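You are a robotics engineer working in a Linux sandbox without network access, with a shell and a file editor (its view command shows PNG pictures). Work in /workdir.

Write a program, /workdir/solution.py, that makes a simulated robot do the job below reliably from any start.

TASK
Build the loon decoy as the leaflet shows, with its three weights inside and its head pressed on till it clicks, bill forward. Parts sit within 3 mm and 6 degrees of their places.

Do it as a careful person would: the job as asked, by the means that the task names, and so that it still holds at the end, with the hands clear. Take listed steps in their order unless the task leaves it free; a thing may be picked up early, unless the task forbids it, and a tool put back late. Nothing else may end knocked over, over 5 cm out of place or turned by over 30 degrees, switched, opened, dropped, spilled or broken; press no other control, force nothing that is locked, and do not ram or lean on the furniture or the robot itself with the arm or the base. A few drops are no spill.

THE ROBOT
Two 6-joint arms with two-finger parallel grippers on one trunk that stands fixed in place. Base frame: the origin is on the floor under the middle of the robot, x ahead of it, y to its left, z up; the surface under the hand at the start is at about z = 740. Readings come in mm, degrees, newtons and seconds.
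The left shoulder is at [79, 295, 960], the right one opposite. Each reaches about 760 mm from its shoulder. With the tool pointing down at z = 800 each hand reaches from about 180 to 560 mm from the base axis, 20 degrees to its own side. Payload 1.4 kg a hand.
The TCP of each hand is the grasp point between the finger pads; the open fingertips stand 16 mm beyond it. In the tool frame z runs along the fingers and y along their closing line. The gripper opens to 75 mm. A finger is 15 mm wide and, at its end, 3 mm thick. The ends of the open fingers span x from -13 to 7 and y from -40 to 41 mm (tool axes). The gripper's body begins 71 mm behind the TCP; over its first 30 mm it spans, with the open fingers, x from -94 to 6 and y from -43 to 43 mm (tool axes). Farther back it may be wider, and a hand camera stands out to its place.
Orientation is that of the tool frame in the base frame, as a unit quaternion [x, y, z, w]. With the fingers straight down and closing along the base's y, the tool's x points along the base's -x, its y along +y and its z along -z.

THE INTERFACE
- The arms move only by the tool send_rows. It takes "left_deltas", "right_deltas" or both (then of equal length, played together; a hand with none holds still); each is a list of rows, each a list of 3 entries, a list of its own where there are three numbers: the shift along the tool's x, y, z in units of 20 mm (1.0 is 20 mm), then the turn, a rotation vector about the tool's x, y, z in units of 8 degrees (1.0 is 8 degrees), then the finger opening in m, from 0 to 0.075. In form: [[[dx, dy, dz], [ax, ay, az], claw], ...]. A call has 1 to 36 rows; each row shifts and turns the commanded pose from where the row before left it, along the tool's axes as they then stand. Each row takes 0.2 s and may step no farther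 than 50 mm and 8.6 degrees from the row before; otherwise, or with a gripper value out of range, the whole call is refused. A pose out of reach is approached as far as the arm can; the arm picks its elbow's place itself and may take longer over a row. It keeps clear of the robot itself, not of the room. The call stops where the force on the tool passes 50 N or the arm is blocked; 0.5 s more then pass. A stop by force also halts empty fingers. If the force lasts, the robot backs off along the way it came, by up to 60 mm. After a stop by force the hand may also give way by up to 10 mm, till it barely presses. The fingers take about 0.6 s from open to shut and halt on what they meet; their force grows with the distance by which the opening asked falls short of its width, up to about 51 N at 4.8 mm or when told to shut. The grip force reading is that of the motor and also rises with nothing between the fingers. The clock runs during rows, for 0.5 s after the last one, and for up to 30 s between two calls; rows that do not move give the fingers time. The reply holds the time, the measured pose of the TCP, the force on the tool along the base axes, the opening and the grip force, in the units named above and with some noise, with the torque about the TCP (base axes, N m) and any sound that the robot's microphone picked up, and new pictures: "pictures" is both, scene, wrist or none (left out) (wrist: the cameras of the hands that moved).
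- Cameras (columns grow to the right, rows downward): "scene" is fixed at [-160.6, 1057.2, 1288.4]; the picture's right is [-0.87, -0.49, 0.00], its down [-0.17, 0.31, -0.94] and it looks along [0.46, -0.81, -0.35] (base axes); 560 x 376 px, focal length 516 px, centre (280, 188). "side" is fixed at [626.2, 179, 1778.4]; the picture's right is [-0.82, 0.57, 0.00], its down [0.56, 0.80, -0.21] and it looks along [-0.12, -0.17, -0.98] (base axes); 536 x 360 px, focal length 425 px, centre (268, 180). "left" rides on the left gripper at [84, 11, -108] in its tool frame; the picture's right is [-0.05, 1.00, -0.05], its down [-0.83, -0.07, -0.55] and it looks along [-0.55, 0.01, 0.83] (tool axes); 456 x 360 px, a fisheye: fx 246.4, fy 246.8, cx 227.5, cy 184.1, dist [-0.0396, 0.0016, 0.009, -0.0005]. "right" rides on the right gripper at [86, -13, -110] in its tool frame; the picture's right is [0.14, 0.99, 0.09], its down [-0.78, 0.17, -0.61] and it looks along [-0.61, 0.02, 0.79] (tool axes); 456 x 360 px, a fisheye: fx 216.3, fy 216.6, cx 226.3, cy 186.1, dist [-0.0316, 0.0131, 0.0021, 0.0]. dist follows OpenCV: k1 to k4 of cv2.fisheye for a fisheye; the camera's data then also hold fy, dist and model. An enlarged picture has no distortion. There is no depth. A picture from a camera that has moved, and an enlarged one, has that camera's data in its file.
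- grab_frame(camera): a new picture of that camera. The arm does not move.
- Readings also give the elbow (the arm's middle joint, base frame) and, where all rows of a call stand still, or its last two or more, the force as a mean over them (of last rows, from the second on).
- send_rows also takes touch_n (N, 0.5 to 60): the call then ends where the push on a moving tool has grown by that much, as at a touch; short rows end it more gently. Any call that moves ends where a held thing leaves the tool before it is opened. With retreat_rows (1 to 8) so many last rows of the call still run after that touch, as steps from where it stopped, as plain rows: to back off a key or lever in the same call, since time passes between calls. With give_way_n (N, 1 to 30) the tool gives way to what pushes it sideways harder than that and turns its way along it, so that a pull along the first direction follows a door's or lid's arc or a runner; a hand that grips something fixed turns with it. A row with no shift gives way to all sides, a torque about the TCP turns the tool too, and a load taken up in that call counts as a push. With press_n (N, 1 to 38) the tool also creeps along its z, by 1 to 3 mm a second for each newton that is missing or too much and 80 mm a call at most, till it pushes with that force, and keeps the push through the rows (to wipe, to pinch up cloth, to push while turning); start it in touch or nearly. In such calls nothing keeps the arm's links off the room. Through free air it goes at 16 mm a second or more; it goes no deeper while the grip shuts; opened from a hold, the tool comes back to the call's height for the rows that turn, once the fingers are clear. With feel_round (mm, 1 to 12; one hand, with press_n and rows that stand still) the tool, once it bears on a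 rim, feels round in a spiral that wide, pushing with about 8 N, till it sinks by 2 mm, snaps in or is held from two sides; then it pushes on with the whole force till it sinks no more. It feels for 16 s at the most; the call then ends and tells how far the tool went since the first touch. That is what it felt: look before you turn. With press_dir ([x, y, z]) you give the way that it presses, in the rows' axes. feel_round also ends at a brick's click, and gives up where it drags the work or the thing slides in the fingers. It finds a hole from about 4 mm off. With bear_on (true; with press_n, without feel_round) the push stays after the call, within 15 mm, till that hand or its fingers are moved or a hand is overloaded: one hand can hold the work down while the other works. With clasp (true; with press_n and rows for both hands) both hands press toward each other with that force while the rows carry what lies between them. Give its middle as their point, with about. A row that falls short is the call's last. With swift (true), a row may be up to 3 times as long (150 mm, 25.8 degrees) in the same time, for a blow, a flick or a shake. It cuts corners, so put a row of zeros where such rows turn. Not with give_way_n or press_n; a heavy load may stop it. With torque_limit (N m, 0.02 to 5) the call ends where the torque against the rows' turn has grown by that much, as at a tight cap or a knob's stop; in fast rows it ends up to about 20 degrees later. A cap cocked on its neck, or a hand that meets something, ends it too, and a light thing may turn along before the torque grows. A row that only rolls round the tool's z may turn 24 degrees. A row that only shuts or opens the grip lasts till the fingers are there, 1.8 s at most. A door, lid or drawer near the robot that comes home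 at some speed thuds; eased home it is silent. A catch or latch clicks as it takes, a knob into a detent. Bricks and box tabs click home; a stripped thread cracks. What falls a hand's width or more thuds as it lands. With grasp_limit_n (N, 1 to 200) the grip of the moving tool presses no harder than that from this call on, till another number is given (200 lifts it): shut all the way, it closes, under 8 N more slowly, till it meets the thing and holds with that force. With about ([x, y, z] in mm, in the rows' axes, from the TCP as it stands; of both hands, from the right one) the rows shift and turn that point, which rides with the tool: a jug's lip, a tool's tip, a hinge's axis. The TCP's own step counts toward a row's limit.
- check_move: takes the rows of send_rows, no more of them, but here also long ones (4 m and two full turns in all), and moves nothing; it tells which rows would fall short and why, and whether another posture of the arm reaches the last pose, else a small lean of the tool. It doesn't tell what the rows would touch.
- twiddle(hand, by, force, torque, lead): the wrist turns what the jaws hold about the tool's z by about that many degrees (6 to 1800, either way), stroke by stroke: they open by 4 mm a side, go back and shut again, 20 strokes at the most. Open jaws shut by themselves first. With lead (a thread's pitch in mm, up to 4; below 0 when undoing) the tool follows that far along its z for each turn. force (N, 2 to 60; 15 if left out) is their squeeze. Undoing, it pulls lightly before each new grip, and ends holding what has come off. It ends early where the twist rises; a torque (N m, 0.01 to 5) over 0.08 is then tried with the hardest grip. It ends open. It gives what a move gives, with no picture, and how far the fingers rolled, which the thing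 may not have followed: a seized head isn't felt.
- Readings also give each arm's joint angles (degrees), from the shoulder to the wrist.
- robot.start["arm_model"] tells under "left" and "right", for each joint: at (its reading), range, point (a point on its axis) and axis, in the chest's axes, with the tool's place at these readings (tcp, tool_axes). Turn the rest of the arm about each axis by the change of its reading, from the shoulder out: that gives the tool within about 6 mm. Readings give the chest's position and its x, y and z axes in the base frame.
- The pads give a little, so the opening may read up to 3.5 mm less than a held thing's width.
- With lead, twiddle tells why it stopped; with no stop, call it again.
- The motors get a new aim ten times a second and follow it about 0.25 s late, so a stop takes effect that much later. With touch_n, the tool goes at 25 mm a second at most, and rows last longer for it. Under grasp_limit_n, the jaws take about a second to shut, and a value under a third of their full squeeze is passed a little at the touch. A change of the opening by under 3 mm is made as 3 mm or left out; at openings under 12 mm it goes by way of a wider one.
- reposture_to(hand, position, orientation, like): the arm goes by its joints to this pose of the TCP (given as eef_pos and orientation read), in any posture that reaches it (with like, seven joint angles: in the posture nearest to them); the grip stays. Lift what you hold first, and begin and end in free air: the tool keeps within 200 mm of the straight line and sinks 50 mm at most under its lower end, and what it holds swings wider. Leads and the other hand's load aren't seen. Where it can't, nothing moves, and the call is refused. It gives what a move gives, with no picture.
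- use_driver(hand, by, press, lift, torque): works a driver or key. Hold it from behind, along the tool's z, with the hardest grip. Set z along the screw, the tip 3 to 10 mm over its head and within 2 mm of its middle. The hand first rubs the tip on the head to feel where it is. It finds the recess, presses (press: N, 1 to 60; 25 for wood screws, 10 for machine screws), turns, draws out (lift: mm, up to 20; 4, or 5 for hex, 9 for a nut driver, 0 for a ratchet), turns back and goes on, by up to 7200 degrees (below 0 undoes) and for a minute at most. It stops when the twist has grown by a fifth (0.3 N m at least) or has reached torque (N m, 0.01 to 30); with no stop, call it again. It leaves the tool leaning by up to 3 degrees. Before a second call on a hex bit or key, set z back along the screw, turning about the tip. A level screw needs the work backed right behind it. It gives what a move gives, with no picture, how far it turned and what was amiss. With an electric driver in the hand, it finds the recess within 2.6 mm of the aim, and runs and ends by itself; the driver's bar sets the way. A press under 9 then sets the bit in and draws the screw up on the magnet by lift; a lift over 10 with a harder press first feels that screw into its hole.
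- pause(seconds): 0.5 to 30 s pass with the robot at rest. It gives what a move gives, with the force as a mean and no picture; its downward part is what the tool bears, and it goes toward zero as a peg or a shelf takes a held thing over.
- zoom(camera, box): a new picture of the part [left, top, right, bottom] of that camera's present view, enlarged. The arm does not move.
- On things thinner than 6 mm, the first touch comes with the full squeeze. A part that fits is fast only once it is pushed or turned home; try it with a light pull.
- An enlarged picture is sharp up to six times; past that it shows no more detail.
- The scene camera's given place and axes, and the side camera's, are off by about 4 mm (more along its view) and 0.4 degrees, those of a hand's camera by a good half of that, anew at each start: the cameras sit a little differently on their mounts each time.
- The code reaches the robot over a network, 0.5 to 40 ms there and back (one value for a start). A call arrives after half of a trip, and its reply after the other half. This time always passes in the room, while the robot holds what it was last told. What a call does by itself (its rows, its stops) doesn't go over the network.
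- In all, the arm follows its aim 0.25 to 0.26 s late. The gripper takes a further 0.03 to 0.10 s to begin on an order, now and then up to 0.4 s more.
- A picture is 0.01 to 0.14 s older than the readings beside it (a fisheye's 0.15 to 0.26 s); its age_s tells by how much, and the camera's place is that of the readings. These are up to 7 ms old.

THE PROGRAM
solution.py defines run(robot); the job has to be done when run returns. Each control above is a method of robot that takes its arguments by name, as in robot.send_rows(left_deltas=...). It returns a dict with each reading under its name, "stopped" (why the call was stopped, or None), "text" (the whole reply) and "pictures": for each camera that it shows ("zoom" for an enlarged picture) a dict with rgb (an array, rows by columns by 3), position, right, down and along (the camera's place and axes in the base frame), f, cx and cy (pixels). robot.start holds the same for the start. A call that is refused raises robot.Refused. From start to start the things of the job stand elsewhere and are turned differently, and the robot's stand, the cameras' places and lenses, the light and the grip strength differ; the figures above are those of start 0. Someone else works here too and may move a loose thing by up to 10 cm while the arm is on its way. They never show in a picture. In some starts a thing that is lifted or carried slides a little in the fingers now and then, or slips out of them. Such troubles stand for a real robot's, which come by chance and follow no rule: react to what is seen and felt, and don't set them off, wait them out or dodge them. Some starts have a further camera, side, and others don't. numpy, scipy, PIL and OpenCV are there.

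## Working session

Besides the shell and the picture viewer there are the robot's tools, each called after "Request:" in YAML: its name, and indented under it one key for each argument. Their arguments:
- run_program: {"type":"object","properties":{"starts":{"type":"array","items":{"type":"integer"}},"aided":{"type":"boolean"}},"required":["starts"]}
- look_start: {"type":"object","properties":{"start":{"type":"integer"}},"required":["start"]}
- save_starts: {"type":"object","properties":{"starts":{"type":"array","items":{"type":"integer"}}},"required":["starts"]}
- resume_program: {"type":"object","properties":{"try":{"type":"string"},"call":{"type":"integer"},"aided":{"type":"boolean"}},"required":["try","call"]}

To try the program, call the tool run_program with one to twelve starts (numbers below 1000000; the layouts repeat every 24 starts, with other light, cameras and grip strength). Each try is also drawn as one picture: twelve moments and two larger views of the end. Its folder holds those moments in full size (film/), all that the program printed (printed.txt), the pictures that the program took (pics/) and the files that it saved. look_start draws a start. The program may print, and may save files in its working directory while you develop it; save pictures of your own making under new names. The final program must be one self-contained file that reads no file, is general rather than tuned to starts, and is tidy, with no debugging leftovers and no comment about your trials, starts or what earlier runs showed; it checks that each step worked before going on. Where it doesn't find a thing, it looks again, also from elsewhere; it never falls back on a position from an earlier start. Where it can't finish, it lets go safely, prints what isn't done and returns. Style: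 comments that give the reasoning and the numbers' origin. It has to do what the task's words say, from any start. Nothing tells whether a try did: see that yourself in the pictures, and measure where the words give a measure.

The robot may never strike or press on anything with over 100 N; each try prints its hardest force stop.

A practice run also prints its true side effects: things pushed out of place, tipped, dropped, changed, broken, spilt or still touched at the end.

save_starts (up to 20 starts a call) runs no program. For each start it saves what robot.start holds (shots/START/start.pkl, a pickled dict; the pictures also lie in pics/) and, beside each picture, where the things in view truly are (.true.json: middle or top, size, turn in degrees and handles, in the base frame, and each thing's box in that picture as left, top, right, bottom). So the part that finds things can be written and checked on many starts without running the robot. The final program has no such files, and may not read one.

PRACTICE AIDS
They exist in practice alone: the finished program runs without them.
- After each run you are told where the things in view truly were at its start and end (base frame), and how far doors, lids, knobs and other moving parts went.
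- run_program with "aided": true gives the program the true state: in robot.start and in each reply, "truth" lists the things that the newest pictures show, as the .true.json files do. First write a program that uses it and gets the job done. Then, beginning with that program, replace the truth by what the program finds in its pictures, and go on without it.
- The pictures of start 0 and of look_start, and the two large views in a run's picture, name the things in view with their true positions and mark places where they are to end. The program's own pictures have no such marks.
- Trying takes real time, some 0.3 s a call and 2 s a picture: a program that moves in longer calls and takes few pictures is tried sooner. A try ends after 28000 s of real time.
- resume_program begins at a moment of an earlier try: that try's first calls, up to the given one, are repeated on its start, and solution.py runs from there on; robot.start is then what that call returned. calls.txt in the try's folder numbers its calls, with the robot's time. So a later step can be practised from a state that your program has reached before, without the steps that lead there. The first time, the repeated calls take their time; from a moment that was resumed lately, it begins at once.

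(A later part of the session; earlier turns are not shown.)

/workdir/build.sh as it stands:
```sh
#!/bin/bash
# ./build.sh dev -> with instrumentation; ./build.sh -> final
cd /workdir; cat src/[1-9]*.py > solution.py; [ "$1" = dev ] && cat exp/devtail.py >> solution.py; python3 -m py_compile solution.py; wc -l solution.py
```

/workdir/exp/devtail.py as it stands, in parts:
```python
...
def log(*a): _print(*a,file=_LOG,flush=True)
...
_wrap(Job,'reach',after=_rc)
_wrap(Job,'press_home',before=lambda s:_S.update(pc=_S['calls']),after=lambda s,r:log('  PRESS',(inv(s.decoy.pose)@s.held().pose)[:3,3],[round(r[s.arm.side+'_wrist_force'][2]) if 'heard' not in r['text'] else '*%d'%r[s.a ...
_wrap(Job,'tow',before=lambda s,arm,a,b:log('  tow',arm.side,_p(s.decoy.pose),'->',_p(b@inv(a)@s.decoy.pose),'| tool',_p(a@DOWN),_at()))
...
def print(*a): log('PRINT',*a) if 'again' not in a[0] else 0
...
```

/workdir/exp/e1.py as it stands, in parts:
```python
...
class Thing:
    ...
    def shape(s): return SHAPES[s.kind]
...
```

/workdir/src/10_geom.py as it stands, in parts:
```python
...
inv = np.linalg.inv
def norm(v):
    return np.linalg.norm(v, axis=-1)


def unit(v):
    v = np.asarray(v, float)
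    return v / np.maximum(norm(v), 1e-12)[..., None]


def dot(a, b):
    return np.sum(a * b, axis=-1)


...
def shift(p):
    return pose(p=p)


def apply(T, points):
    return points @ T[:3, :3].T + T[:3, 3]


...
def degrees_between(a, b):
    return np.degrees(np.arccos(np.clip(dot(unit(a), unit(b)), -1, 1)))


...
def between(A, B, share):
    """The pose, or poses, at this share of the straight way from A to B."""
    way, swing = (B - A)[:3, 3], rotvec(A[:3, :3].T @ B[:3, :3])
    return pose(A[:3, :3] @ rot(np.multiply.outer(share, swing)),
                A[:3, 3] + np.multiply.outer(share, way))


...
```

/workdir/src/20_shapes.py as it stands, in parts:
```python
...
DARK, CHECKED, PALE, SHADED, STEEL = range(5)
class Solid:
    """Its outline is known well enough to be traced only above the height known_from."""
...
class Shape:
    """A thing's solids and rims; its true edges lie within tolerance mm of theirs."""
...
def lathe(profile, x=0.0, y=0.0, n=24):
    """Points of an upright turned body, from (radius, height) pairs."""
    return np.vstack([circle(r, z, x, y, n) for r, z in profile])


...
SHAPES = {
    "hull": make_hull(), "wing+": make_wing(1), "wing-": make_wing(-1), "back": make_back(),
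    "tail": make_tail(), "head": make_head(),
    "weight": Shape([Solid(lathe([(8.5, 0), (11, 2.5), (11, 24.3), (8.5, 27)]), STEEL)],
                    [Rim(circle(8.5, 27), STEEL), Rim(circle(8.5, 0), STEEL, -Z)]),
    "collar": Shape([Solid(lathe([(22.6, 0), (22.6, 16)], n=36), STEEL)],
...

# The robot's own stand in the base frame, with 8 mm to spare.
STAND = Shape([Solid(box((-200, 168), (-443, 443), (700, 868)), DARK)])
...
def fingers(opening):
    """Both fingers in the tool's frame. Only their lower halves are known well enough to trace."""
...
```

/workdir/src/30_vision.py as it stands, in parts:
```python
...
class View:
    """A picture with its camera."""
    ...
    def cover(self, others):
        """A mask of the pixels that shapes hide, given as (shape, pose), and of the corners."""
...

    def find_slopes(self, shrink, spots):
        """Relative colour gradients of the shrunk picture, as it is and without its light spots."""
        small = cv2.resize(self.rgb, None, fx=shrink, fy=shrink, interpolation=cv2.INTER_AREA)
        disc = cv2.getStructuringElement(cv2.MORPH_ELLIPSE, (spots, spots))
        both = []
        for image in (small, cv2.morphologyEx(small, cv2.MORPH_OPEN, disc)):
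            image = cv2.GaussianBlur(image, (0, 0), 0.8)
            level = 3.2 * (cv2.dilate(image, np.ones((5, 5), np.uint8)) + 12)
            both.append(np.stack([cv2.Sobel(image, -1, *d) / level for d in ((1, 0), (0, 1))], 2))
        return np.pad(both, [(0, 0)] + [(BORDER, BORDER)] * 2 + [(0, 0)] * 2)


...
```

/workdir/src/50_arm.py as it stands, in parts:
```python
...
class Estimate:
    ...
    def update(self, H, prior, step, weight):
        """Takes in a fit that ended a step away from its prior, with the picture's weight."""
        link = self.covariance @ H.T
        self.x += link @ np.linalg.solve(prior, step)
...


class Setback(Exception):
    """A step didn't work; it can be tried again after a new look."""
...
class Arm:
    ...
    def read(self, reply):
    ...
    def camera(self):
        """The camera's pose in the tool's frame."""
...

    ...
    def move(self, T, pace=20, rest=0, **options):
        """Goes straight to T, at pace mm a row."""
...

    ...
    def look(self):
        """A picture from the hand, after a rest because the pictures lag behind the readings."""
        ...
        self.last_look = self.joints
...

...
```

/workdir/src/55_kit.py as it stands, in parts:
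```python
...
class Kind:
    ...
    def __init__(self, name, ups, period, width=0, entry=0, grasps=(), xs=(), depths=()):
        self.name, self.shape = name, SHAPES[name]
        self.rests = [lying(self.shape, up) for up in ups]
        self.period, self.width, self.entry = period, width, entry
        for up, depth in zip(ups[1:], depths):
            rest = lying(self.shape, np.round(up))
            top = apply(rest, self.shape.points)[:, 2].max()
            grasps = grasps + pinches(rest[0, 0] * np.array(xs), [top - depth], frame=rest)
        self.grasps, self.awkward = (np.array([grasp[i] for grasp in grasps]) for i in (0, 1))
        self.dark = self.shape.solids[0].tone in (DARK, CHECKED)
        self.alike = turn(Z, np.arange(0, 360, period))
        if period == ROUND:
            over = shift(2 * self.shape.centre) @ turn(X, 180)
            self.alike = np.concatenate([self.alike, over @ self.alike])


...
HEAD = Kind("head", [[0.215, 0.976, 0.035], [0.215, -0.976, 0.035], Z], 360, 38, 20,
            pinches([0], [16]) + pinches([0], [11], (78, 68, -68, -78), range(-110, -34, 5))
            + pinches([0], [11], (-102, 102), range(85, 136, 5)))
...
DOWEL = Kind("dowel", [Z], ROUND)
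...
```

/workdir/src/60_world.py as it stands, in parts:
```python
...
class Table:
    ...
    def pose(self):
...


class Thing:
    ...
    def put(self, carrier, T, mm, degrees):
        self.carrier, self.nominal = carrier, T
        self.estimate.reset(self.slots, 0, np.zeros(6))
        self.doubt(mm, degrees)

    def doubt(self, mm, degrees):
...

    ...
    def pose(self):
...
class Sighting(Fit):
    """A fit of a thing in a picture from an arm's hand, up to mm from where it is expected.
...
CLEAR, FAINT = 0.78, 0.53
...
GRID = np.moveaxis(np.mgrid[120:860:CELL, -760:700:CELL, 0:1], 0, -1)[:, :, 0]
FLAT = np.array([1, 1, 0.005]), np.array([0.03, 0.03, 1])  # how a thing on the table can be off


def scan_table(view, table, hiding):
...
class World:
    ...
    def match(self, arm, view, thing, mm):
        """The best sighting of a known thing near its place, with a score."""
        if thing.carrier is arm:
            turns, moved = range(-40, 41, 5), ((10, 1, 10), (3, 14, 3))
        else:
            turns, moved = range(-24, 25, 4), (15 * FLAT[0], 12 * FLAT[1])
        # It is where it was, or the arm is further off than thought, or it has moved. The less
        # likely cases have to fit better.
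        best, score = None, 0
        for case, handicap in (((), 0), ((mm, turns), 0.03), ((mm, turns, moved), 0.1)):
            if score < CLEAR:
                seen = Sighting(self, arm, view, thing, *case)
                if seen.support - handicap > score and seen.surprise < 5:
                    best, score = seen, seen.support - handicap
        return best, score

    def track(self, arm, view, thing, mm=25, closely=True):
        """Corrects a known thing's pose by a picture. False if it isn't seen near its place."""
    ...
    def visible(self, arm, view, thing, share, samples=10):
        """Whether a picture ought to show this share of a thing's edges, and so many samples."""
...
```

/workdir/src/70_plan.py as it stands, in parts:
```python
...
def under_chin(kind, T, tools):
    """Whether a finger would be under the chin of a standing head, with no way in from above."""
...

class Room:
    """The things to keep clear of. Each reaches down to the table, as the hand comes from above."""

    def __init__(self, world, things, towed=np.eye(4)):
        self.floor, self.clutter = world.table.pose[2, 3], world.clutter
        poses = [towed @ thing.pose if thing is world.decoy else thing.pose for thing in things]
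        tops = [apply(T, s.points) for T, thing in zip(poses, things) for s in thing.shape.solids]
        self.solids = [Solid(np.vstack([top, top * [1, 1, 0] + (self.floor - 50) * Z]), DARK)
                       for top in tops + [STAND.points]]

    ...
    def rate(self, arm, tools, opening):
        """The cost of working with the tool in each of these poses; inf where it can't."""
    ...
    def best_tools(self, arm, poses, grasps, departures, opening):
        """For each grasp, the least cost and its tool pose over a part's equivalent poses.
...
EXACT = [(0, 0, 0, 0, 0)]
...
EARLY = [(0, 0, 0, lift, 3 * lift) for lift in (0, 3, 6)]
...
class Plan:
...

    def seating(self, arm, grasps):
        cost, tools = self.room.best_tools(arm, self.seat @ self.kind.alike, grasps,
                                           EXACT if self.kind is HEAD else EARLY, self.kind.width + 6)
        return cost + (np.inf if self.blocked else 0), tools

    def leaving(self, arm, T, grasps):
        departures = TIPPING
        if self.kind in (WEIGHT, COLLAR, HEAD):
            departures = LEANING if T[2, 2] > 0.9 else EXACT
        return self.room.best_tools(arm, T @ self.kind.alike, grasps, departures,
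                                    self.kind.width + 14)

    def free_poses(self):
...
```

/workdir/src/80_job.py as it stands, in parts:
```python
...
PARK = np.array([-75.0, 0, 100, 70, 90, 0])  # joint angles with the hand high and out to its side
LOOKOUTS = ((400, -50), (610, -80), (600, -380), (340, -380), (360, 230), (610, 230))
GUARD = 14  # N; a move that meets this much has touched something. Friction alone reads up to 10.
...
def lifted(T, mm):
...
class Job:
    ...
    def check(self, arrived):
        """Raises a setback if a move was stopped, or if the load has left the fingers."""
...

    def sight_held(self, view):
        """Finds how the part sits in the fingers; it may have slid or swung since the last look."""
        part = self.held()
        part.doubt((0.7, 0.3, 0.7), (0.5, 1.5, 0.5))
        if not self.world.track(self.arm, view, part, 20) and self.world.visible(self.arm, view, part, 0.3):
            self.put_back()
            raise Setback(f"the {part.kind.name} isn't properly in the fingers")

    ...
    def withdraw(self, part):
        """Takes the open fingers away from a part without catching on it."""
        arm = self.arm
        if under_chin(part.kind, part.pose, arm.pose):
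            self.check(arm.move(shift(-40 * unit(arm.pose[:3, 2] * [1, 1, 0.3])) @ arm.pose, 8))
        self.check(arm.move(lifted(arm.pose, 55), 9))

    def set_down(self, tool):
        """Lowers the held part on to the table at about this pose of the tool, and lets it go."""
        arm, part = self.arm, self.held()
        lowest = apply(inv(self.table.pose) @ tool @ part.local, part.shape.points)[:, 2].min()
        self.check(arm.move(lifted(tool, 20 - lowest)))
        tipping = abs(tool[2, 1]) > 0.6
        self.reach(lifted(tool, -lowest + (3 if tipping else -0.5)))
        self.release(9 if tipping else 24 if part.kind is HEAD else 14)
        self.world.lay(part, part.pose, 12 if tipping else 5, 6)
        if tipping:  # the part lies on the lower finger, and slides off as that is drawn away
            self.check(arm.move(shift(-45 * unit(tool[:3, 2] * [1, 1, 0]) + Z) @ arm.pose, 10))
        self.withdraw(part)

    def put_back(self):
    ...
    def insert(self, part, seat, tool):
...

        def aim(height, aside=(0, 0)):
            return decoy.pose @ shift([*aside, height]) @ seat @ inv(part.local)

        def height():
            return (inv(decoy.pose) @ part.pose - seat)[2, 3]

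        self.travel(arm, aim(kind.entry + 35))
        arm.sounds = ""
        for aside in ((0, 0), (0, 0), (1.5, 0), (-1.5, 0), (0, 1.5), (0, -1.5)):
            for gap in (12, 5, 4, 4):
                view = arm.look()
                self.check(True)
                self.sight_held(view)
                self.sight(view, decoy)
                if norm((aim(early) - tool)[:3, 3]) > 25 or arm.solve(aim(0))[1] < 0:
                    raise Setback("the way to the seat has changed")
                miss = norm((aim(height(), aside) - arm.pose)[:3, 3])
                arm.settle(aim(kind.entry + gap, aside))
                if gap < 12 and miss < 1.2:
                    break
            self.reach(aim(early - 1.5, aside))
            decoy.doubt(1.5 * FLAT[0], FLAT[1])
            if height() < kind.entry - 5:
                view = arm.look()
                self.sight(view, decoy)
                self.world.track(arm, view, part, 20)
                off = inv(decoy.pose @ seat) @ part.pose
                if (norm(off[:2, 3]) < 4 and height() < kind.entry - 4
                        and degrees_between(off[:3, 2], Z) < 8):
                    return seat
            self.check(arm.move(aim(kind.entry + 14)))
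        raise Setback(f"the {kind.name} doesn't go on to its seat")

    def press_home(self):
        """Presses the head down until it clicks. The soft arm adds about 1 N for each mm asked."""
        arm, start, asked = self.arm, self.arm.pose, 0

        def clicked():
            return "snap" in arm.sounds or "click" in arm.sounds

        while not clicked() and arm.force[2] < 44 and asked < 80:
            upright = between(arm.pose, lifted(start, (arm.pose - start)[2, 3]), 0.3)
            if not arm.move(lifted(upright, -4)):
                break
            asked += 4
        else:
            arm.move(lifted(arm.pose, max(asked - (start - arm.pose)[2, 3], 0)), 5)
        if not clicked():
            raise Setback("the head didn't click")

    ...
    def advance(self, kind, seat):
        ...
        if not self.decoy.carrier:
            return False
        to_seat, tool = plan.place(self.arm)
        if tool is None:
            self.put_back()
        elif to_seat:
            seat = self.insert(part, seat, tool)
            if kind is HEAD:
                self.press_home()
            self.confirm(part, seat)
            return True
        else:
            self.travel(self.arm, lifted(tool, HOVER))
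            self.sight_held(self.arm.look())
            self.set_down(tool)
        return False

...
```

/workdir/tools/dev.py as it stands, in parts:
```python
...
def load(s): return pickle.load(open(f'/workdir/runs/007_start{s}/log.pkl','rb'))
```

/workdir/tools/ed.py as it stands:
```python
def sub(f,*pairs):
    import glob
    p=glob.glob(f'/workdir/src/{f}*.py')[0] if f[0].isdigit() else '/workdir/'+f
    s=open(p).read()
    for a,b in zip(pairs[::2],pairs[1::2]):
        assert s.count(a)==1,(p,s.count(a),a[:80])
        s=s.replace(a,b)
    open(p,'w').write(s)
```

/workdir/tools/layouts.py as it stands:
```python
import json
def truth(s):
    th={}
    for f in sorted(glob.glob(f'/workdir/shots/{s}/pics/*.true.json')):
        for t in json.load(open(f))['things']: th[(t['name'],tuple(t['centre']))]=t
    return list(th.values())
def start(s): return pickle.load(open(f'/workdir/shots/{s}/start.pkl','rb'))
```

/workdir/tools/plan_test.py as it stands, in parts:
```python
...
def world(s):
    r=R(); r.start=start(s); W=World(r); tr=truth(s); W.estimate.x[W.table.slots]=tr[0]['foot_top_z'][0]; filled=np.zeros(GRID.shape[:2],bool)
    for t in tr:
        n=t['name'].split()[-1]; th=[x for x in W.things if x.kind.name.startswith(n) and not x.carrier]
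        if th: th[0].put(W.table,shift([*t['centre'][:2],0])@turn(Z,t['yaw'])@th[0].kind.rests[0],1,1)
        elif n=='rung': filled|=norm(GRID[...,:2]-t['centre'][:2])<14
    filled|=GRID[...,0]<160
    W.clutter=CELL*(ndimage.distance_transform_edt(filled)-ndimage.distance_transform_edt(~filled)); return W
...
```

```bash
cd /workdir && python3 - <<'E'
exec(open('tools/ed.py').read())
sub('70','''class Room:
''','''def way_out(kind, T, tools):
    """The step back that open fingers need before they can rise from a part that is over one."""
    back, tipped = -tools[..., :3, 2], np.abs(tools[..., 2, 1:2]) > 0.6
    return (40 * under_chin(kind, T, tools)[..., None] * unit(back * [1, 1, 0.3])
            + tipped * (45 * unit(back * [1, 1, 0]) + Z))


class Room:
''',
'''        tops = [apply(T, s.points) for T, thing in zip(poses, things) for s in thing.shape.solids]
''','''        tops = [apply(T, solid.points) for T, thing in zip(poses, things)
                for solid in (BERTH if thing.kind is DOWEL else thing.shape).solids]
''',
'''    def seating(self, arm, grasps):
        cost, tools = self.room.best_tools(arm, self.seat @ self.kind.alike, grasps,
                                           EXACT if self.kind is HEAD else EARLY, self.kind.width + 6)
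        return cost + (np.inf if self.blocked else 0), tools
''','''    def letting_go(self, arm, T, grasps, departures, spare):
        opening = self.kind.width + spare
        cost, tools = self.room.best_tools(arm, T @ self.kind.alike, grasps, departures, opening)
        steps = way_out(self.kind, T, tools)
        if steps.any():
            away = shift(np.multiply.outer((0.5, 1), steps)) @ tools
            cost = np.maximum(cost, self.room.rate(arm, away, opening + 10).max(0))
        return cost, tools

    def seating(self, arm, grasps):
        cost, tools = self.letting_go(arm, self.seat, grasps, EXACT if self.kind is HEAD else EARLY, 6)
        # A camera that looks along the table can't tell how far away the seat is.
        flat = np.maximum(degrees_between(tools[:, :3, :3] @ arm.camera[:3, 3], Z) - 58, 0)
        return cost + 0.3 * flat ** 2 + (np.inf if self.blocked else 0), tools
''',
'''        return self.room.best_tools(arm, T @ self.kind.alike, grasps, departures,
                                    self.kind.width + 14)
''','''        return self.letting_go(arm, T, grasps, departures, 14)
''')
sub('20','''# The robot's own stand''','''# The room that is left round a dowel.
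BERTH = Shape([Solid(lathe([(18, 0), (18, 68)], n=12), DARK)])
# The robot's own stand''')
sub('30','''    def find_slopes(self''','''    @functools.cached_property
    def pattern(self):
        """The fine pattern of light and dark, which a change of lighting leaves much the same."""
        light = np.log(self.rgb.sum(-1) + 24)
        return light - cv2.GaussianBlur(light, (0, 0), 5)

    def find_slopes(self''')
sub('60','''        self.carrier, self.nominal = carrier, T
''','''        self.carrier, self.nominal, self.last_view = carrier, T, None
''',
'''        if thing.carrier is arm:
            turns, moved = range(-40, 41, 5), ((10, 1, 10), (3, 14, 3))
        else:
            turns, moved = range(-24, 25, 4), (15 * FLAT[0], 12 * FLAT[1])
        # It is where it was, or the arm is further off than thought, or it has moved. The less
        # likely cases have to fit better.
        best, score = None, 0
        for case, handicap in (((), 0), ((mm, turns), 0.03), ((mm, turns, moved), 0.1)):
            if score < CLEAR:
                seen = Sighting(self, arm, view, thing, *case)
                if seen.support - handicap > score and seen.surprise < 5:
                    best, score = seen, seen.support - handicap
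        return best, score
''','''        held = thing.carrier is arm
        turns = range(-40, 41, 5) if held else range(-24, 25, 4)
        moved = SLID if held else (15 * FLAT[0], 12 * FLAT[1])
        # It is where it was, or the arm is further off than thought, or it has moved. The less
        # likely cases have to fit better, all the more if the fingers leave few edges to fit.
        best, score = None, 0
        for case, handicap in (((), 0), ((mm, turns), 0.03), ((mm, turns, moved), 0.1)):
            if score < CLEAR:
                seen = Sighting(self, arm, view, thing, *case)
                handicap *= 1.3 / max(seen.shown, 0.1) if held else 1
                if seen.support - handicap > score and seen.surprise < 5:
                    best, score = seen, seen.support - handicap
        return best, score

    def likeness(self, arm, view, thing):
        """How well the pattern on a held thing correlates with that in its last picture."""
        hand, part = ([(shape, inv(arm.camera) @ T)] for shape, T in
                      ((fingers(round(arm.width)), np.eye(4)), (thing.shape, thing.local)))
        inside = cv2.erode(view.cover(part), np.ones((13, 13))) > view.cover(hand)
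        now, then = (unit(v.pattern[inside]) for v in (view, thing.last_view))
        return dot(now, then)
''',
'''  # how a thing on the table can be off
''','''  # how a thing on the table can be off
SLID = (10, 1, 10), (3, 14, 3)  # the mm and degrees by which a part may slide between the pads
''')
sub('55','''        self.dark = self.shape.solids[0].tone in (DARK, CHECKED)
''','''        self.checked = self.shape.solids[0].tone == CHECKED
        self.dark = self.checked or self.shape.solids[0].tone == DARK
''')
sub('80','''(360, 230), (610, 230))''','''(610, 230), (450, 400),
            (340, 230))''',
'''        part.doubt((0.7, 0.3, 0.7), (0.5, 1.5, 0.5))
        if not self.world.track(self.arm, view, part, 20) and self.world.visible(self.arm, view, part, 0.3):
''','''        if part.kind.checked and part.last_view:
            likeness = self.world.likeness(self.arm, view, part)
            if likeness > 0.7:
                return
            if likeness < 0.45:
                part.doubt(*SLID)
        part.doubt((0.7, 0.3, 0.7), (0.5, 1.5, 0.5))
        part.last_view = view
        if not self.world.track(self.arm, view, part, 20) and self.world.visible(self.arm, view, part, 0.3):
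''',
'''        if under_chin(part.kind, part.pose, arm.pose):
            self.check(arm.move(shift(-40 * unit(arm.pose[:3, 2] * [1, 1, 0.3])) @ arm.pose, 8))
''','''        step = way_out(part.kind, part.pose, arm.pose)
        if step.any():
            self.check(arm.move(shift(step) @ arm.pose, 9))
''',
'''        if tipping:  # the part lies on the lower finger, and slides off as that is drawn away
            self.check(arm.move(shift(-45 * unit(tool[:3, 2] * [1, 1, 0]) + Z) @ arm.pose, 10))
''','',
'''        def aim(height, aside=(0, 0)):
            return decoy.pose @ shift([*aside, height]) @ seat @ inv(part.local)
''','''        def aim(height, beyond=0):
            step = height * Z + beyond * unit(tool[:3, 0] * [1, 1, 0])
            return shift(step) @ decoy.pose @ seat @ inv(part.local)
''',
'''        for aside in ((0, 0), (0, 0), (1.5, 0), (-1.5, 0), (0, 1.5), (0, -1.5)):
''','''        for aside in (0, 0, 3, -3):  # the camera errs most along its line of sight
''',
'''                self.world.track(arm, view, part, 20)
                off =''','''                self.sight_held(view, False)
                off =''',
'''        raise Setback(f"the {kind.name} doesn't go''','''        self.put_back()
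        raise Setback(f"the {kind.name} doesn't go''',
'''    def sight_held(self, view):''','''    def sight_held(self, view, needed=True):''',
'''        if not self.world.track(self.arm, view, part, 20) and self.world.visible(self.arm, view, part, 0.3):
''','''        found = self.world.track(self.arm, view, part, 20)
        if needed and not found and self.world.visible(self.arm, view, part, 0.3):
''',
'''    def press_home(self):''','''    def press_home(self, part, seat):''',
'''            upright = between(arm.pose, lifted(start, (arm.pose - start)[2, 3]), 0.3)
            if not arm.move(lifted(upright, -4)):
                break
            asked += 4
''','''            if norm((arm.pose - goal)[:2, 3]) > 2:  # the hand gave way, and drew the decoy along
                self.decoy.doubt(2 * FLAT[0], 1.5 * FLAT[1])
                self.world.track(arm, arm.look(), self.decoy)
                goal = self.decoy.pose @ seat @ inv(part.local)
                goal[:3, 3] += (part.pose - goal @ part.local)[:3, 3]
            upright = between(arm.pose, lifted(goal, (arm.pose - goal)[2, 3]), 0.6)
            if not arm.move(lifted(upright, -4)):
                break
            asked += 4
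''',
'''        arm, start, asked = self.arm, self.arm.pose, 0
''','''        arm, asked = self.arm, 0
        start = goal = arm.pose
''',
'self.press_home()','self.press_home(part, seat)')
sub('exp/devtail.py',"before=lambda s:_S.update(pc=_S['calls']),after=lambda s,r:log('  PRESS'","before=lambda s,*a:_S.update(pc=_S['calls']),after=lambda s,r,*a:log('  PRESS'")
sub('tools/plan_test.py',"n=t['name'].split()[-1]; th","n=t['name'].split()[-1].replace('rung','dowel'); th","    filled|=GRID","    W.things=[t for t in W.things if t.carrier]\n    filled|=GRID")
E
cat > /tmp/lk.py <<'E'
exec(open('/workdir/tools/dev.py').read())
class O: pass
for d in sorted(glob.glob('/workdir/runs/*/helds.pkl')):
    H=pickle.load(open(d,'rb')); out=''; ref=None
    for h in H:
        if h['name'][:4] not in('wing','back'): continue
        v=View(h['pic'])
        if ref is None or ref[0]!=h['n']: ref=(h['n'],v); out+=' |'+h['name']; continue
        a=O(); a.camera=h['camera']; a.width=h['width']; t=O(); t.shape=SHAPES[h['name']]; t.local=h['camera']@h['pose']; t.last_view=ref[1]
        out+=' %.2f'%World.likeness(None,a,v,t)
    print(d[14:25],out)
E
python3 /tmp/lk.py
```

```text
016_start8/  |wing+ 0.98 0.98 |wing- 0.97 0.97 |back 0.15 0.15 0.16
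017_start1/  |wing+ 0.97 |wing+ 0.98 0.98 0.98 |wing- 0.98 0.98 |back 0.95 0.94 0.94
017_start2/  |wing+ 0.95 |wing+ 0.95 0.92 |wing- |wing- 0.98 0.98 |back 0.99 0.98 0.98
017_start20  |wing+ 0.97 0.96 0.96 |wing- 0.96 0.97 |back 0.96 |back 0.98 0.98
017_start4/  |wing+ 0.99 |wing+ 0.97 0.97 |wing- 0.98 |wing- 0.99 0.99 |back 0.97 0.97
019_start0/  |wing+ 0.99 0.99 |wing- 0.97 0.97 |back 0.99 0.98 0.97 0.97
020_start14  |wing+ 0.97 0.97 |wing- 0.97 0.97 0.97 |back 0.97 0.97
020_start9/  |wing+ 0.96 0.96 0.96 |wing- 0.97 0.97 |back 0.98 |back 0.99 0.99
022_start10  |wing+ 0.98 0.98 0.97 |wing- 0.82 0.83 0.83 |back 0.97 0.96
022_start12  |wing+ 0.98 |wing+ 0.97 0.97 |wing- 0.96 0.95 |back 0.99 0.98
022_start3/  |wing+ 0.99 0.99 |wing- 0.98 0.97 |back 0.96 0.95
022_start5/  |wing+ 0.98 |wing+ 0.99 0.99 |wing- 0.98 0.98 |back 0.99 0.98 0.98 0.93 0.91 0.89 0.32 |back 0.78 0.79 0.80 0.80
022_start6/  |wing+ 0.99 |wing+ 0.99 0.99 0.99 |wing- 0.99 0.99 |back 0.92 0.96 0.92 0.94 0.87 0.87 0.87 0.83 0.88 0.92 0.92 0.92 0.91 0.90 0.85 0.86
022_start7/  |wing+ 0.92 |wing+ 0.96 0.94 |wing- 0.99 0.99 |back 0.97 0.96
```

```bash
cd /workdir && export OMP_NUM_THREADS=1; (python3 tools/plan_test.py 0 1 2 3 4 5 6 7 8 9 10 11 > /tmp/p1.txt 2>&1 &  python3 tools/plan_test.py 12 13 14 15 16 17 18 19 20 21 22 23 > /tmp/p2.txt 2>&1; wait); cat /tmp/p1.txt /tmp/p2.txt
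```

```text
 0 wi:l20 wi:l5 we:r45(152),l10 we:<29>l15 we:<31>r20 ta:r0 ba:<30>l31(135) co:l0 he:r29(233),r48,l5>5 14s
 1 wi:l0,r0 wi:l0 we:r0 we:r20 we:r0 ta:r17 ba:r36(119),r0 co:r5 he:r48(154),r5>5 14s
 2 wi:<57>l30(99) wi:l20 we:<29>r0 we:<29>r0 we:r30(76) ta:[120]SHOVE79,l30,r0 ba:<33>l25 co:r10 he:r2(187),r48,l15>15 18s
 3 wi:<53>l30(67) wi:r10 we:<31>l20 we:<30>r15 we:<29>r15 ta:[102]SHOVE87,l30,r0 ba:<30>l25 co:l20 he:r2(181),r48,l10>10 17s
 4 wi:<246>TOW,l9,r0 wi:l20 we:r0 we:r0 we:r0 ta:r26(84) ba:r5 co:r0 he:r48(173),r0>0 12s
 5 wi:l31(113),r10 wi:l0,r0 we:r25(88),r10 we:r5 we:r25 ta:[47]SHOVE51,r26 ba:r5 co:r20 he:r48(181),r25>25 19s
 6 wi:l35(97),r0 wi:r5 we:r20 we:r0 we:r0 ta:r0 ba:r45(184),r0 co:r5 he:r48(133),r10>10 13s
 7 wi:<27>[108]SHOVE86,<27>r35,<27>r25 wi:r0 we:<29>r0 we:r0 we:r0 ta:r15 ba:FREE[418],[72]SHOVE86,r21 co:r0 he:r22(188),l48,r5>5 36s
 8 wi:r25 wi:r10 we:r15 we:r0 we:r0 ta:r0 ba:r10 co:r0 he:r2(173),l48,r0>0 11s
 9 wi:l10(65),r0 wi:r10 we:r5 we:r15 we:r0 ta:r31(87) ba:l12(116),r0 co:r40(141),r20 he:r2(186),r48,r20>20 19s
10 wi:l15 wi:l25 we:r0 we:r0 we:r0 ta:r0 ba:l17(129),r0 co:r0 he:r48(126),r0>0 9s
11 wi:l0 wi:l0 we:r35(101),l0 we:r20 we:r20 ta:r21 ba:l0 co:l10 he:r48(135),l10>10 8s
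12 wi:[181]SHOVE81,l41,r5 wi:l10(73),r5 we:<30>r15 we:<28>r10 we:r10 ta:FREE[152],[67]SHOVE75,r26 ba:r0 co:r0 he:r22(189),l48,r5>5 37s
13 wi:l10 wi:l0 we:l10 we:l0 we:r5 ta:r30(80),l0 ba:l0 co:l15 he:r2(185),l48,l20>20 17s
14 wi:l0 wi:l0 we:r5 we:l30(76) we:r20 ta:r0(70),l15 ba:[65]SHOVE86,l25 co:r0 he:[98]SHOVE82,r27,l48,l0>0 22s
15 wi:l0 wi:l0 we:l20 we:l20 we:l0 ta:l30(104),l10 ba:l15 co:l20 he:r27(198),r48,l0>0 16s
16 wi:l0 wi:l0 we:l40(122),l0 we:r0 we:r20 ta:r10 ba:[67]SHOVE84,l25 co:r0 he:r2(175),r48,r0>0 18s
17 wi:l0 wi:l0 we:<26>r0 we:r0 we:r0 ta:l41(180),l0 ba:l41(147),r5 co:r20 he:r2(193),r48,r25>25 19s
18 wi:l20 wi:l5 we:r10 we:r5 we:r0 ta:[62]SHOVE72,r25,l0 ba:l21(75) co:l40(127),r20 he:r2(198),r48,r20>20 20s
19 wi:l0 wi:l0 we:r0(70),l0 we:l15 we:r20 ta:r0(68),r15 ba:<25>l15 co:l15 he:r7(192),r48,l0>0 17s
20 wi:l0 wi:l0 we:r0 we:r0 we:r0 ta:r10 ba:r50(241),l0 co:r5 he:<inf>TOW,r48,r0>0 12s
21 wi:l0(63),r10 wi:l20 we:r10 we:r5 we:r0 ta:[74]SHOVE80,l25,r0 ba:r20 co:r20 he:r48(139),l5>5 17s
22 wi:l0(67),r15 wi:l5 we:<29>l15 we:r10 we:r30(67) ta:r36(128) ba:<25>l17 co:r25 he:r48(136),l10>10 14s
23 wi:[179]SHOVE79,l31 wi:l0 we:r45(156),r0 we:r0 we:r0 ta:[169]SHOVE64,l35,r0 ba:r20 co:r5 he:r27(197),l48,l0>0 48s
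```

```bash
cd /workdir && ./build.sh dev && cd /tmp && rm -rf sm && mkdir sm && cd sm && timeout 300 python3 /workdir/tools/smoke.py 2>&1 | tail -5
```

```text
1945 solution.py
  File "<string>", line 750, in look
KeyError: 'right'

END done 0 [c143 cpu68] pics 96
CRASH
```

Request:
run_program:
  starts: [11,13,15,16,17,18]
  aided: true

```text
start 11: the program ran to its end; ended at 578 s after 462 calls; force stops 0; side effects: none; picture: runs/023_start11/film.png
truly, at the start (base frame, mm): decoy hull middle [422.0, 93.0, 785.0], turned -160.0 degrees; decoy wing middle [478.0, 276.0, 758.0], turned -97.0 degrees; decoy wing middle [369.0, 253.0, 758.0], turned -108.0 degrees; ballast weight middle [669.0, -256.0, 759.0], turned -69.0 degrees; ballast weight middle [398.0, -305.0, 759.0], turned 104.0 degrees; ballast weight middle [614.0, -227.0, 759.0], turned -162.0 degrees; decoy back middle [223.0, 237.0, 769.0], turned -49.0 degrees; decoy tail middle [554.0, -54.0, 758.0], turned 127.0 degrees; striped collar middle [297.0, -102.0, 754.0], turned 52.0 degrees; decoy head middle [539.0, -328.0, 759.0], turned -3.0 degrees; reel rung middle [325.0, 480.0, 776.0], turned -133.0 degrees
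truly, at the end (base frame, mm): decoy hull middle [421.0, 94.0, 785.0], turned -160.0 degrees; decoy wing middle [420.0, 52.0, 798.0], turned -160.0 degrees; decoy wing middle [393.0, 124.0, 798.0], turned -160.0 degrees; ballast weight middle [455.0, 106.0, 787.0], turned 24.0 degrees; ballast weight middle [383.0, 80.0, 788.0], turned -42.0 degrees; ballast weight middle [420.0, 92.0, 787.0], turned -72.0 degrees; decoy back middle [419.0, 93.0, 809.0], turned 20.0 degrees; decoy tail middle [316.0, 54.0, 798.0], turned -160.0 degrees; striped collar middle [510.0, 127.0, 794.0], turned 72.0 degrees; decoy head middle [541.0, 137.0, 837.0], turned -160.0 degrees; reel rung middle [325.0, 480.0, 776.0], turned -133.0 degrees; reel rung middle [388.0, 567.0, 776.0], turned -71.0 degrees; reel rung middle [413.0, 511.0, 776.0], turned -33.0 degrees; reel wall plate middle [389.0, 719.0, 809.0], turned -119.0 degrees; reel rung middle [455.0, 540.0, 776.0], turned -35.0 degrees
JUDGE OK [] n9 worst 1.7 snap True done 9

start 13: the program ran to its end; ended at 657 s after 500 calls; force stops 0; side effects: none; picture: runs/023_start13/film.png
truly, at the start (base frame, mm): decoy hull middle [441.0, 41.0, 772.0], turned -156.0 degrees; decoy wing middle [505.0, 371.0, 746.0], turned -66.0 degrees; decoy wing middle [339.0, 201.0, 746.0], turned -130.0 degrees; ballast weight middle [304.0, 42.0, 747.0], turned 79.0 degrees; ballast weight middle [431.0, -57.0, 747.0], turned 35.0 degrees; ballast weight middle [423.0, -207.0, 747.0], turned 149.0 degrees; decoy back middle [588.0, 269.0, 756.0], turned -67.0 degrees; decoy tail middle [587.0, -98.0, 745.0], turned 68.0 degrees; striped collar middle [331.0, -114.0, 741.0], turned -69.0 degrees; decoy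 head middle [529.0, -308.0, 746.0], turned 142.0 degrees; reel rung middle [357.0, 467.0, 764.0], turned -47.0 degrees; reel rung middle [501.0, 476.0, 764.0], turned -78.0 degrees; reel rung middle [430.0, 542.0, 764.0], turned -74.0 degrees
truly, at the end (base frame, mm): decoy hull middle [442.0, 41.0, 772.0], turned -156.0 degrees; decoy wing middle [444.0, -1.0, 786.0], turned -155.0 degrees; decoy wing middle [412.0, 70.0, 786.0], turned -156.0 degrees; ballast weight middle [440.0, 40.0, 775.0], turned 58.0 degrees; ballast weight middle [475.0, 56.0, 775.0], turned -43.0 degrees; ballast weight middle [406.0, 25.0, 775.0], turned 175.0 degrees; decoy back middle [441.0, 41.0, 796.0], turned -155.0 degrees; decoy tail middle [339.0, -5.0, 785.0], turned -155.0 degrees; striped collar middle [528.0, 80.0, 781.0], turned -43.0 degrees; decoy head middle [557.0, 93.0, 826.0], turned -156.0 degrees; reel rung middle [357.0, 467.0, 764.0], turned -47.0 degrees; reel rung middle [430.0, 542.0, 764.0], turned -74.0 degrees; reel wall plate middle [423.0, 788.0, 796.0], turned -51.0 degrees; reel rung middle [501.0, 476.0, 764.0], turned -78.0 degrees
JUDGE OK [] n9 worst 2.3 snap True done 9

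start 15: the program ran to its end; ended at 652 s after 493 calls; force stops 0; side effects: none; picture: runs/023_start15/film.png
truly, at the start (base frame, mm): decoy hull middle [357.0, 133.0, 782.0], turned -153.0 degrees; decoy wing middle [431.0, 343.0, 756.0], turned -97.0 degrees; decoy wing middle [305.0, 295.0, 756.0], turned -79.0 degrees; ballast weight middle [558.0, 99.0, 757.0], turned 34.0 degrees; ballast weight middle [426.0, -104.0, 757.0], turned 142.0 degrees; ballast weight middle [355.0, -23.0, 757.0], turned 0.0 degrees; decoy back middle [588.0, 374.0, 766.0], turned -165.0 degrees; decoy tail middle [614.0, 3.0, 756.0], turned -23.0 degrees; striped collar middle [499.0, -41.0, 752.0], turned 102.0 degrees; decoy head middle [661.0, -208.0, 757.0], turned 108.0 degrees; reel rung middle [402.0, 482.0, 774.0], turned -66.0 degrees; reel rung middle [382.0, 527.0, 774.0], turned -96.0 degrees; reel rung middle [290.0, 559.0, 774.0], turned -40.0 degrees; reel rung middle [452.0, 589.0, 774.0], turned -97.0 degrees; reel knob middle [497.0, 618.0, 754.0], turned -117.0 degrees
truly, at the end (base frame, mm): decoy hull middle [357.0, 134.0, 782.0], turned -153.0 degrees; decoy wing middle [361.0, 92.0, 796.0], turned -152.0 degrees; decoy wing middle [326.0, 161.0, 796.0], turned -153.0 degrees; ballast weight middle [356.0, 133.0, 785.0], turned -164.0 degrees; ballast weight middle [389.0, 149.0, 785.0], turned 80.0 degrees; ballast weight middle [322.0, 115.0, 785.0], turned -19.0 degrees; decoy back middle [355.0, 133.0, 806.0], turned -153.0 degrees; decoy tail middle [257.0, 82.0, 796.0], turned -153.0 degrees; striped collar middle [441.0, 177.0, 792.0], turned 80.0 degrees; decoy head middle [471.0, 192.0, 834.0], turned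 -153.0 degrees; reel rung middle [290.0, 559.0, 774.0], turned -40.0 degrees; reel rung middle [382.0, 527.0, 774.0], turned -96.0 degrees; reel wall plate middle [285.0, 752.0, 807.0], turned -41.0 degrees; reel rung middle [402.0, 482.0, 774.0], turned -66.0 degrees; reel rung middle [452.0, 589.0, 774.0], turned -97.0 degrees; axle spacer middle [462.0, 701.0, 751.0], turned -55.0 degrees
JUDGE OK [] n9 worst 2.2 snap True done 9

start 16: the program ran to its end; ended at 750 s after 553 calls; force stops 0; side effects: none; picture: runs/023_start16/film.png
truly, at the start (base frame, mm): decoy hull middle [328.0, -24.0, 775.0], turned -47.0 degrees; decoy wing middle [544.0, 198.0, 749.0], turned -87.0 degrees; decoy wing middle [389.0, 211.0, 749.0], turned -101.0 degrees; ballast weight middle [634.0, 14.0, 750.0], turned 114.0 degrees; ballast weight middle [271.0, -411.0, 750.0], turned -95.0 degrees; ballast weight middle [564.0, -117.0, 750.0], turned -70.0 degrees; decoy back middle [659.0, 200.0, 759.0], turned 91.0 degrees; decoy tail middle [376.0, -281.0, 749.0], turned -142.0 degrees; striped collar middle [562.0, -269.0, 745.0], turned -42.0 degrees; decoy head middle [497.0, -453.0, 750.0], turned 101.0 degrees; reel rung middle [394.0, 427.0, 767.0], turned -44.0 degrees; reel rung middle [441.0, 368.0, 767.0], turned -82.0 degrees; reel rung middle [485.0, 434.0, 767.0], turned -124.0 degrees; reel rung middle [526.0, 485.0, 767.0], turned -55.0 degrees; reel knob middle [585.0, 398.0, 747.0], turned -44.0 degrees; reel wall plate middle [521.0, 625.0, 800.0], turned -111.0 degrees
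truly, at the end (base frame, mm): decoy hull middle [328.0, -25.0, 775.0], turned -46.0 degrees; decoy wing middle [366.0, -8.0, 789.0], turned -46.0 degrees; decoy wing middle [310.0, -63.0, 789.0], turned -46.0 degrees; ballast weight middle [329.0, -26.0, 778.0], turned -20.0 degrees; ballast weight middle [355.0, -53.0, 778.0], turned -100.0 degrees; decoy back middle [329.0, -26.0, 799.0], turned 134.0 degrees; decoy tail middle [406.0, -106.0, 789.0], turned -46.0 degrees; striped collar middle [261.0, 44.0, 785.0], turned 127.0 degrees; decoy head middle [239.0, 66.0, 827.0], turned -46.0 degrees; reel rung middle [394.0, 427.0, 767.0], turned -44.0 degrees; reel rung middle [441.0, 368.0, 767.0], turned -82.0 degrees; reel rung middle [485.0, 434.0, 767.0], turned -124.0 degrees; reel rung middle [526.0, 485.0, 767.0], turned -55.0 degrees
JUDGE OK [] n9 worst 1.5 snap True done 9

start 17: the program ran to its end; ended at 1298 s after 796 calls; force stops 0; side effects: none; picture: runs/023_start17/film.png
truly, at the start (base frame, mm): decoy hull middle [422.0, -27.0, 779.0], turned -158.0 degrees; decoy wing middle [550.0, 198.0, 753.0], turned -86.0 degrees; decoy wing middle [469.0, 163.0, 753.0], turned -85.0 degrees; ballast weight middle [334.0, -277.0, 754.0], turned 32.0 degrees; ballast weight middle [570.0, -283.0, 754.0], turned 66.0 degrees; ballast weight middle [359.0, -213.0, 754.0], turned -49.0 degrees; decoy back middle [662.0, 154.0, 763.0], turned -67.0 degrees; decoy tail middle [598.0, -40.0, 753.0], turned 103.0 degrees; striped collar middle [582.0, -180.0, 749.0], turned -3.0 degrees; decoy head middle [467.0, -385.0, 754.0], turned 71.0 degrees; reel rung middle [451.0, 380.0, 771.0], turned -130.0 degrees; reel rung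 middle [486.0, 500.0, 771.0], turned -78.0 degrees; reel rung middle [506.0, 359.0, 771.0], turned -54.0 degrees; reel wall plate middle [454.0, 638.0, 804.0], turned -97.0 degrees; reel rung middle [564.0, 516.0, 771.0], turned -93.0 degrees
truly, at the end (base frame, mm): decoy hull middle [422.0, -27.0, 779.0], turned -157.0 degrees; decoy wing middle [423.0, -69.0, 793.0], turned -157.0 degrees; decoy wing middle [392.0, 3.0, 793.0], turned -158.0 degrees; ballast weight middle [385.0, -43.0, 782.0], turned 40.0 degrees; ballast weight middle [455.0, -13.0, 782.0], turned -124.0 degrees; ballast weight middle [420.0, -28.0, 782.0], turned -28.0 degrees; decoy back middle [420.0, -28.0, 803.0], turned -158.0 degrees; decoy tail middle [318.0, -70.0, 793.0], turned -157.0 degrees; striped collar middle [509.0, 9.0, 789.0], turned 50.0 degrees; decoy head middle [538.0, 21.0, 832.0], turned -158.0 degrees; reel wall plate middle [454.0, 638.0, 804.0], turned -97.0 degrees; reel rung middle [486.0, 500.0, 771.0], turned -78.0 degrees; reel rung middle [451.0, 380.0, 771.0], turned -130.0 degrees
JUDGE OK [] n9 worst 1.9 snap True done 9

start 18: the program ran to its end; ended at 859 s after 644 calls; force stops 0; side effects: none; picture: runs/023_start18/film.png
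truly, at the start (base frame, mm): decoy hull middle [440.0, -49.0, 769.0], turned -168.0 degrees; decoy wing middle [507.0, 207.0, 743.0], turned -101.0 degrees; decoy wing middle [353.0, 252.0, 743.0], turned -116.0 degrees; ballast weight middle [520.0, -223.0, 744.0], turned 67.0 degrees; ballast weight middle [420.0, -216.0, 744.0], turned 137.0 degrees; ballast weight middle [426.0, -165.0, 744.0], turned 89.0 degrees; decoy back middle [627.0, 162.0, 753.0], turned 51.0 degrees; decoy tail middle [650.0, -101.0, 743.0], turned 104.0 degrees; striped collar middle [653.0, 72.0, 739.0], turned -108.0 degrees; decoy head middle [525.0, -375.0, 744.0], turned 129.0 degrees; reel rung middle [445.0, 432.0, 761.0], turned -69.0 degrees; reel rung middle [492.0, 448.0, 761.0], turned -85.0 degrees; reel rung middle [437.0, 489.0, 761.0], turned -53.0 degrees
truly, at the end (base frame, mm): decoy hull middle [440.0, -49.0, 769.0], turned -168.0 degrees; decoy wing middle [432.0, -91.0, 783.0], turned -168.0 degrees; decoy wing middle [416.0, -15.0, 783.0], turned -168.0 degrees; ballast weight middle [474.0, -42.0, 772.0], turned -145.0 degrees; ballast weight middle [400.0, -57.0, 772.0], turned -121.0 degrees; ballast weight middle [437.0, -49.0, 772.0], turned 160.0 degrees; decoy back middle [436.0, -50.0, 793.0], turned -168.0 degrees; decoy tail middle [329.0, -73.0, 783.0], turned -168.0 degrees; striped collar middle [532.0, -29.0, 779.0], turned 20.0 degrees; decoy head middle [563.0, -24.0, 822.0], turned -170.0 degrees; reel rung middle [437.0, 489.0, 761.0], turned -53.0 degrees; reel wall plate middle [412.0, 720.0, 794.0], turned -45.0 degrees; reel rung middle [445.0, 432.0, 761.0], turned -69.0 degrees
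JUDGE OK [] n9 worst 2.1 snap True done 9
```

```bash
cd /workdir && python3 tools/sum.py 023; grep -h TRUTH runs/023*/log.txt runs/022*/log.txt | sed 's/weig[^;]*;//g'
```

```text
023/11 wi:PI+ wi:PI+ we:PI+ we:PI+ we:PI+ ta:PI+ ba:PI+ co:PI+ he:PDPI+ | hy0/1 | OK 1.7
023/13 wi:PI+ wi:PI+ we:PI+ we:PI+ we:PI+ ta:PDPI+ ba:PI+ co:PI+ he:PDPDPDPI+ | hy0/1 | OK 2.3
023/15 wi:PI+ wi:PI+ we:PI+ we:PI+ we:PI+ ta:PDPI+ ba:PI+ co:PI+ he:PDPDPDPI- | hy0/2 | OK 2.2
023/16 wi:PI+ wi:PI+ we:PI+ we:PDPI+ we:P!LPI+ ta:PI+ ba:PDPI+ co:PI+ he:PDPDPDPI- | hy0/1 | OK 1.5
      weight isn't where it was [c243]
023/17 wi:PI+ wi:PI+ we:PI+ we:PI+ we:PI+ ta:PDPI+ ba:PDPI!LLLLLLLLI!LLLLLLLLI!LLLLLLLLI!LLLLLI!LLLLLLLLI!LLLLLLLLI!LLLLLLLLI+ co:PI+ he:PDPDPI- | hy-1/1 | OK 1.9
      hull isn't where it was [c358]; hull isn't where it was [c401]; hull isn't where it was [c448]; hull isn't where it was [c492]; hull isn't where it was [c525]; hull isn't where it was [c570]; hull isn't where it was [c609]
023/18 wi:PDPI+ wi:PI+ we:PI+ we:PI-+ we:PI+ ta:SLPI-+ ba:PDPI+ co:PDPI-!DPI+ he:PDPDPI+ | hy-2/1 | OK 2.1
      way to seat has changed [c489]
TRUTH wing [15 39 40] 0/0; wing [ 16 -38  40] 0/0;    back [ 2  0 40] -180/0; tail [112   2  40] 0/0; coll [-95  -1  40] -128/0; head [-127    1   55] 0/1
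TRUTH wing [15 39 40] 1/0; wing [ 16 -39  40] 0/0;    back [ 1  0 40] 1/0; tail [113   0  40] 1/0; coll [-94  -1  40] 113/0; head [-126   -1   58] 0/1
TRUTH wing [16 39 40] 1/0; wing [ 15 -38  40] 0/0;    back [ 2  0 40] 0/0; tail [113   1  40] 0/0; coll [-94   0  40] -127/0; head [-128    0   54] 0/2
TRUTH wing [14 39 40] 0/0; wing [ 15 -39  40] 0/0;    back [ 1  0 40] -180/0; tail [112   0  40] 0/0; coll [-96   0  40] 173/0; head [-127   -1   55] 0/1
TRUTH wing [15 39 40] 0/0; wing [ 16 -39  40] -1/0;    back [ 2  0 40] -1/0; tail [113  -1  40] 0/0; coll [-94   1  40] -153/0; head [-126    1   56] -1/1
TRUTH wing [17 39 40] 0/0; wing [ 16 -38  40] 0/0;    back [ 4  0 40] 0/0; tail [114   0  40] 0/0; coll [-94   0  40] -172/0; head [-126    1   56] -2/1
TRUTH wing [16 39 40] 1/0; wing [ 16 -39  40] 1/0;    back [ 3  0 40] 1/0; tail [113   1  40] 0/0; coll [-94   0  40] 50/0; head [-126    0   56] 0/1
TRUTH wing [15 40 40] 0/0; wing [ 14 -38  40] 0/0;    back [ 2  1 40] 1/0; tail [112   0  40] 0/0; coll [-95   0  40] 151/0; head [-128   -1   55] 3/1
TRUTH wing [15 38 40] 0/0; wing [ 15 -39  40] -1/0;    back [ 4 -1 40] -180/0; tail [113   0  40] 0/0; coll [-94  -1  40] -7/0; head [-125   -1   56] 0/1
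TRUTH wing [16 39 40] 1/0; wing [ 16 -38  40] 0/0;    back [ 2  0 40] 1/0; tail [113   1  40] 0/0; coll [-96   0  40] 86/0; head [-126   -2   57] 3/1
TRUTH wing [15 39 40] 1/0; wing [ 15 -39  40] 0/0;    back [ 1  0 40] -180/0; tail [112   1  40] 1/0; coll [-96   0  40] -96/0; head [-127    0   55] -1/1
TRUTH wing [16 39 40] 0/0; wing [ 15 -38  41] 0/0;    back [ 0 -1 41] 0/0; tail [113   1  41] 0/0; coll [-95   0  40] 37/0; head [-126    0   57] 0/1
```

```bash
cd /workdir && grep -B12 "isn't where it was" runs/023_start17/log.txt | head -28 | cut -c1-140; k=$(grep -B1 "isn't where it was" runs/023_start17/log.txt | grep -o "k[0-9]*" | tr -d k | head -2); echo $k; python3 tools/mont.py v/a.jpg 2 800x630 $(for i in $k; do printf "runs/023_start17/k%03d.jpg " $i; done)
```

```text
      k100 back mm0 sup 0.96 sh 1.00 sur 1.3 [1.3 1.3 1.3] [-0.   0.  -0.1]
    reach True [-0.   0.5  0.8] F [0.0, -0.7, 1.0]
      k101 back mm0 sup 1.00 sh 0.78 sur 0.7 [-1.   0.3  0.2] [ 0.8 -0.6  0.3]
    width 40.5
  insert tool [421. -32. 827.] yaw 22 tilt 4 slack 26 [c351 cpu45]
      k102 hull mm0 sup 0.56 sh 0.39 sur 2.0 [-2.5 -3.1 -0.2] [-0.1 -0.1 -0.2]
      k102 hull mm25 sup 0.57 sh 0.39 sur 1.9 [-2.5 -3.1 -0.2] [-0.1 -0.1 -0.2]
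      k102 hull mm25L sup 0.58 sh 0.38 sur 1.3 [-2.4 -3.1 -0.1] [ 0.1 -0.9 -0.1]
      k103 hull mm0 sup 0.49 sh 0.37 sur 1.3 [ 0.   0.3 -0. ] [ 0.1 -0.4 -0.1]
      k103 hull mm25 sup 0.49 sh 0.37 sur 1.3 [ 0.   0.3 -0. ] [ 0.1 -0.4 -0.1]
      k103 hull mm25L sup 0.52 sh 0.37 sur 1.7 [ 0.4  0.3 -0.1] [ 0.4 -0.9  0.1]
    LOSE hull
  SETBACK the hull isn't where it was [c358 cpu46]
--
      k112 hull mm6 sup 0.74 sh 0.57 sur 1.1 [-3.1  0.9  0.5] [0.2 0.7 2.4]
      k112 hull mm6 sup 0.51 sh 0.59 sur 1.8 [ 1.  -1.4  0.2] [-0.5 -1.2  3. ]
      k112 hull mm6 sup 0.74 sh 0.57 sur 1.1 [-0.1 -0.6  0.4] [0.3 0.8 0.1]
    FOUND hull [422. -30. 740.] yaw -158 tilt 0
  insert tool [421. -30. 827.] yaw 22 tilt 5 slack 28 [c394 cpu72]
      k113 hull mm0 sup 0.55 sh 0.37 sur 1.9 [-0.8 -0.6  1.3] [-0.1 -0.6 -0.3]
      k113 hull mm25 sup 0.55 sh 0.38 sur 2.0 [-0.9 -0.6  1.5] [-0.1 -0.6 -0.4]
      k113 hull mm25L sup 0.56 sh 0.37 sur 2.0 [-0.7 -0.7  1.6] [-0.3 -1.3 -0.3]
      k114 hull mm0 sup 0.53 sh 0.37 sur 1.6 [ 0.7 -0.6  0.4] [-0.3 -0.5 -0.2]
      k114 hull mm25 sup 0.53 sh 0.37 sur 1.6 [ 0.7 -0.6  0.4] [-0.3 -0.5 -0.2]
      k114 hull mm25L sup 0.54 sh 0.37 sur 1.8 [ 0.9 -0.6  0.2] [-0.2 -1.1 -0.1]
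    LOSE hull
  SETBACK the hull isn't where it was [c401 cpu73]
--
Traceback (most recent call last):
  File "/workdir/tools/mont.py", line 17, in <module>
    mont(fs,out,cols,size)
    ~~~~^^^^^^^^^^^^^^^^^^
  File "/workdir/tools/mont.py", line 13, in mont
    cv2.imwrite(out,np.vstack([np.hstack(ims[i:i+cols]) for i in range(0,len(ims),cols)]))
                    ~~~~~~~~~^^^^^^^^^^^^^^^^^^^^^^^^^^^^^^^^^^^^^^^^^^^^^^^^^^^^^^^^^^^^
ValueError: need at least one array to concatenate
```

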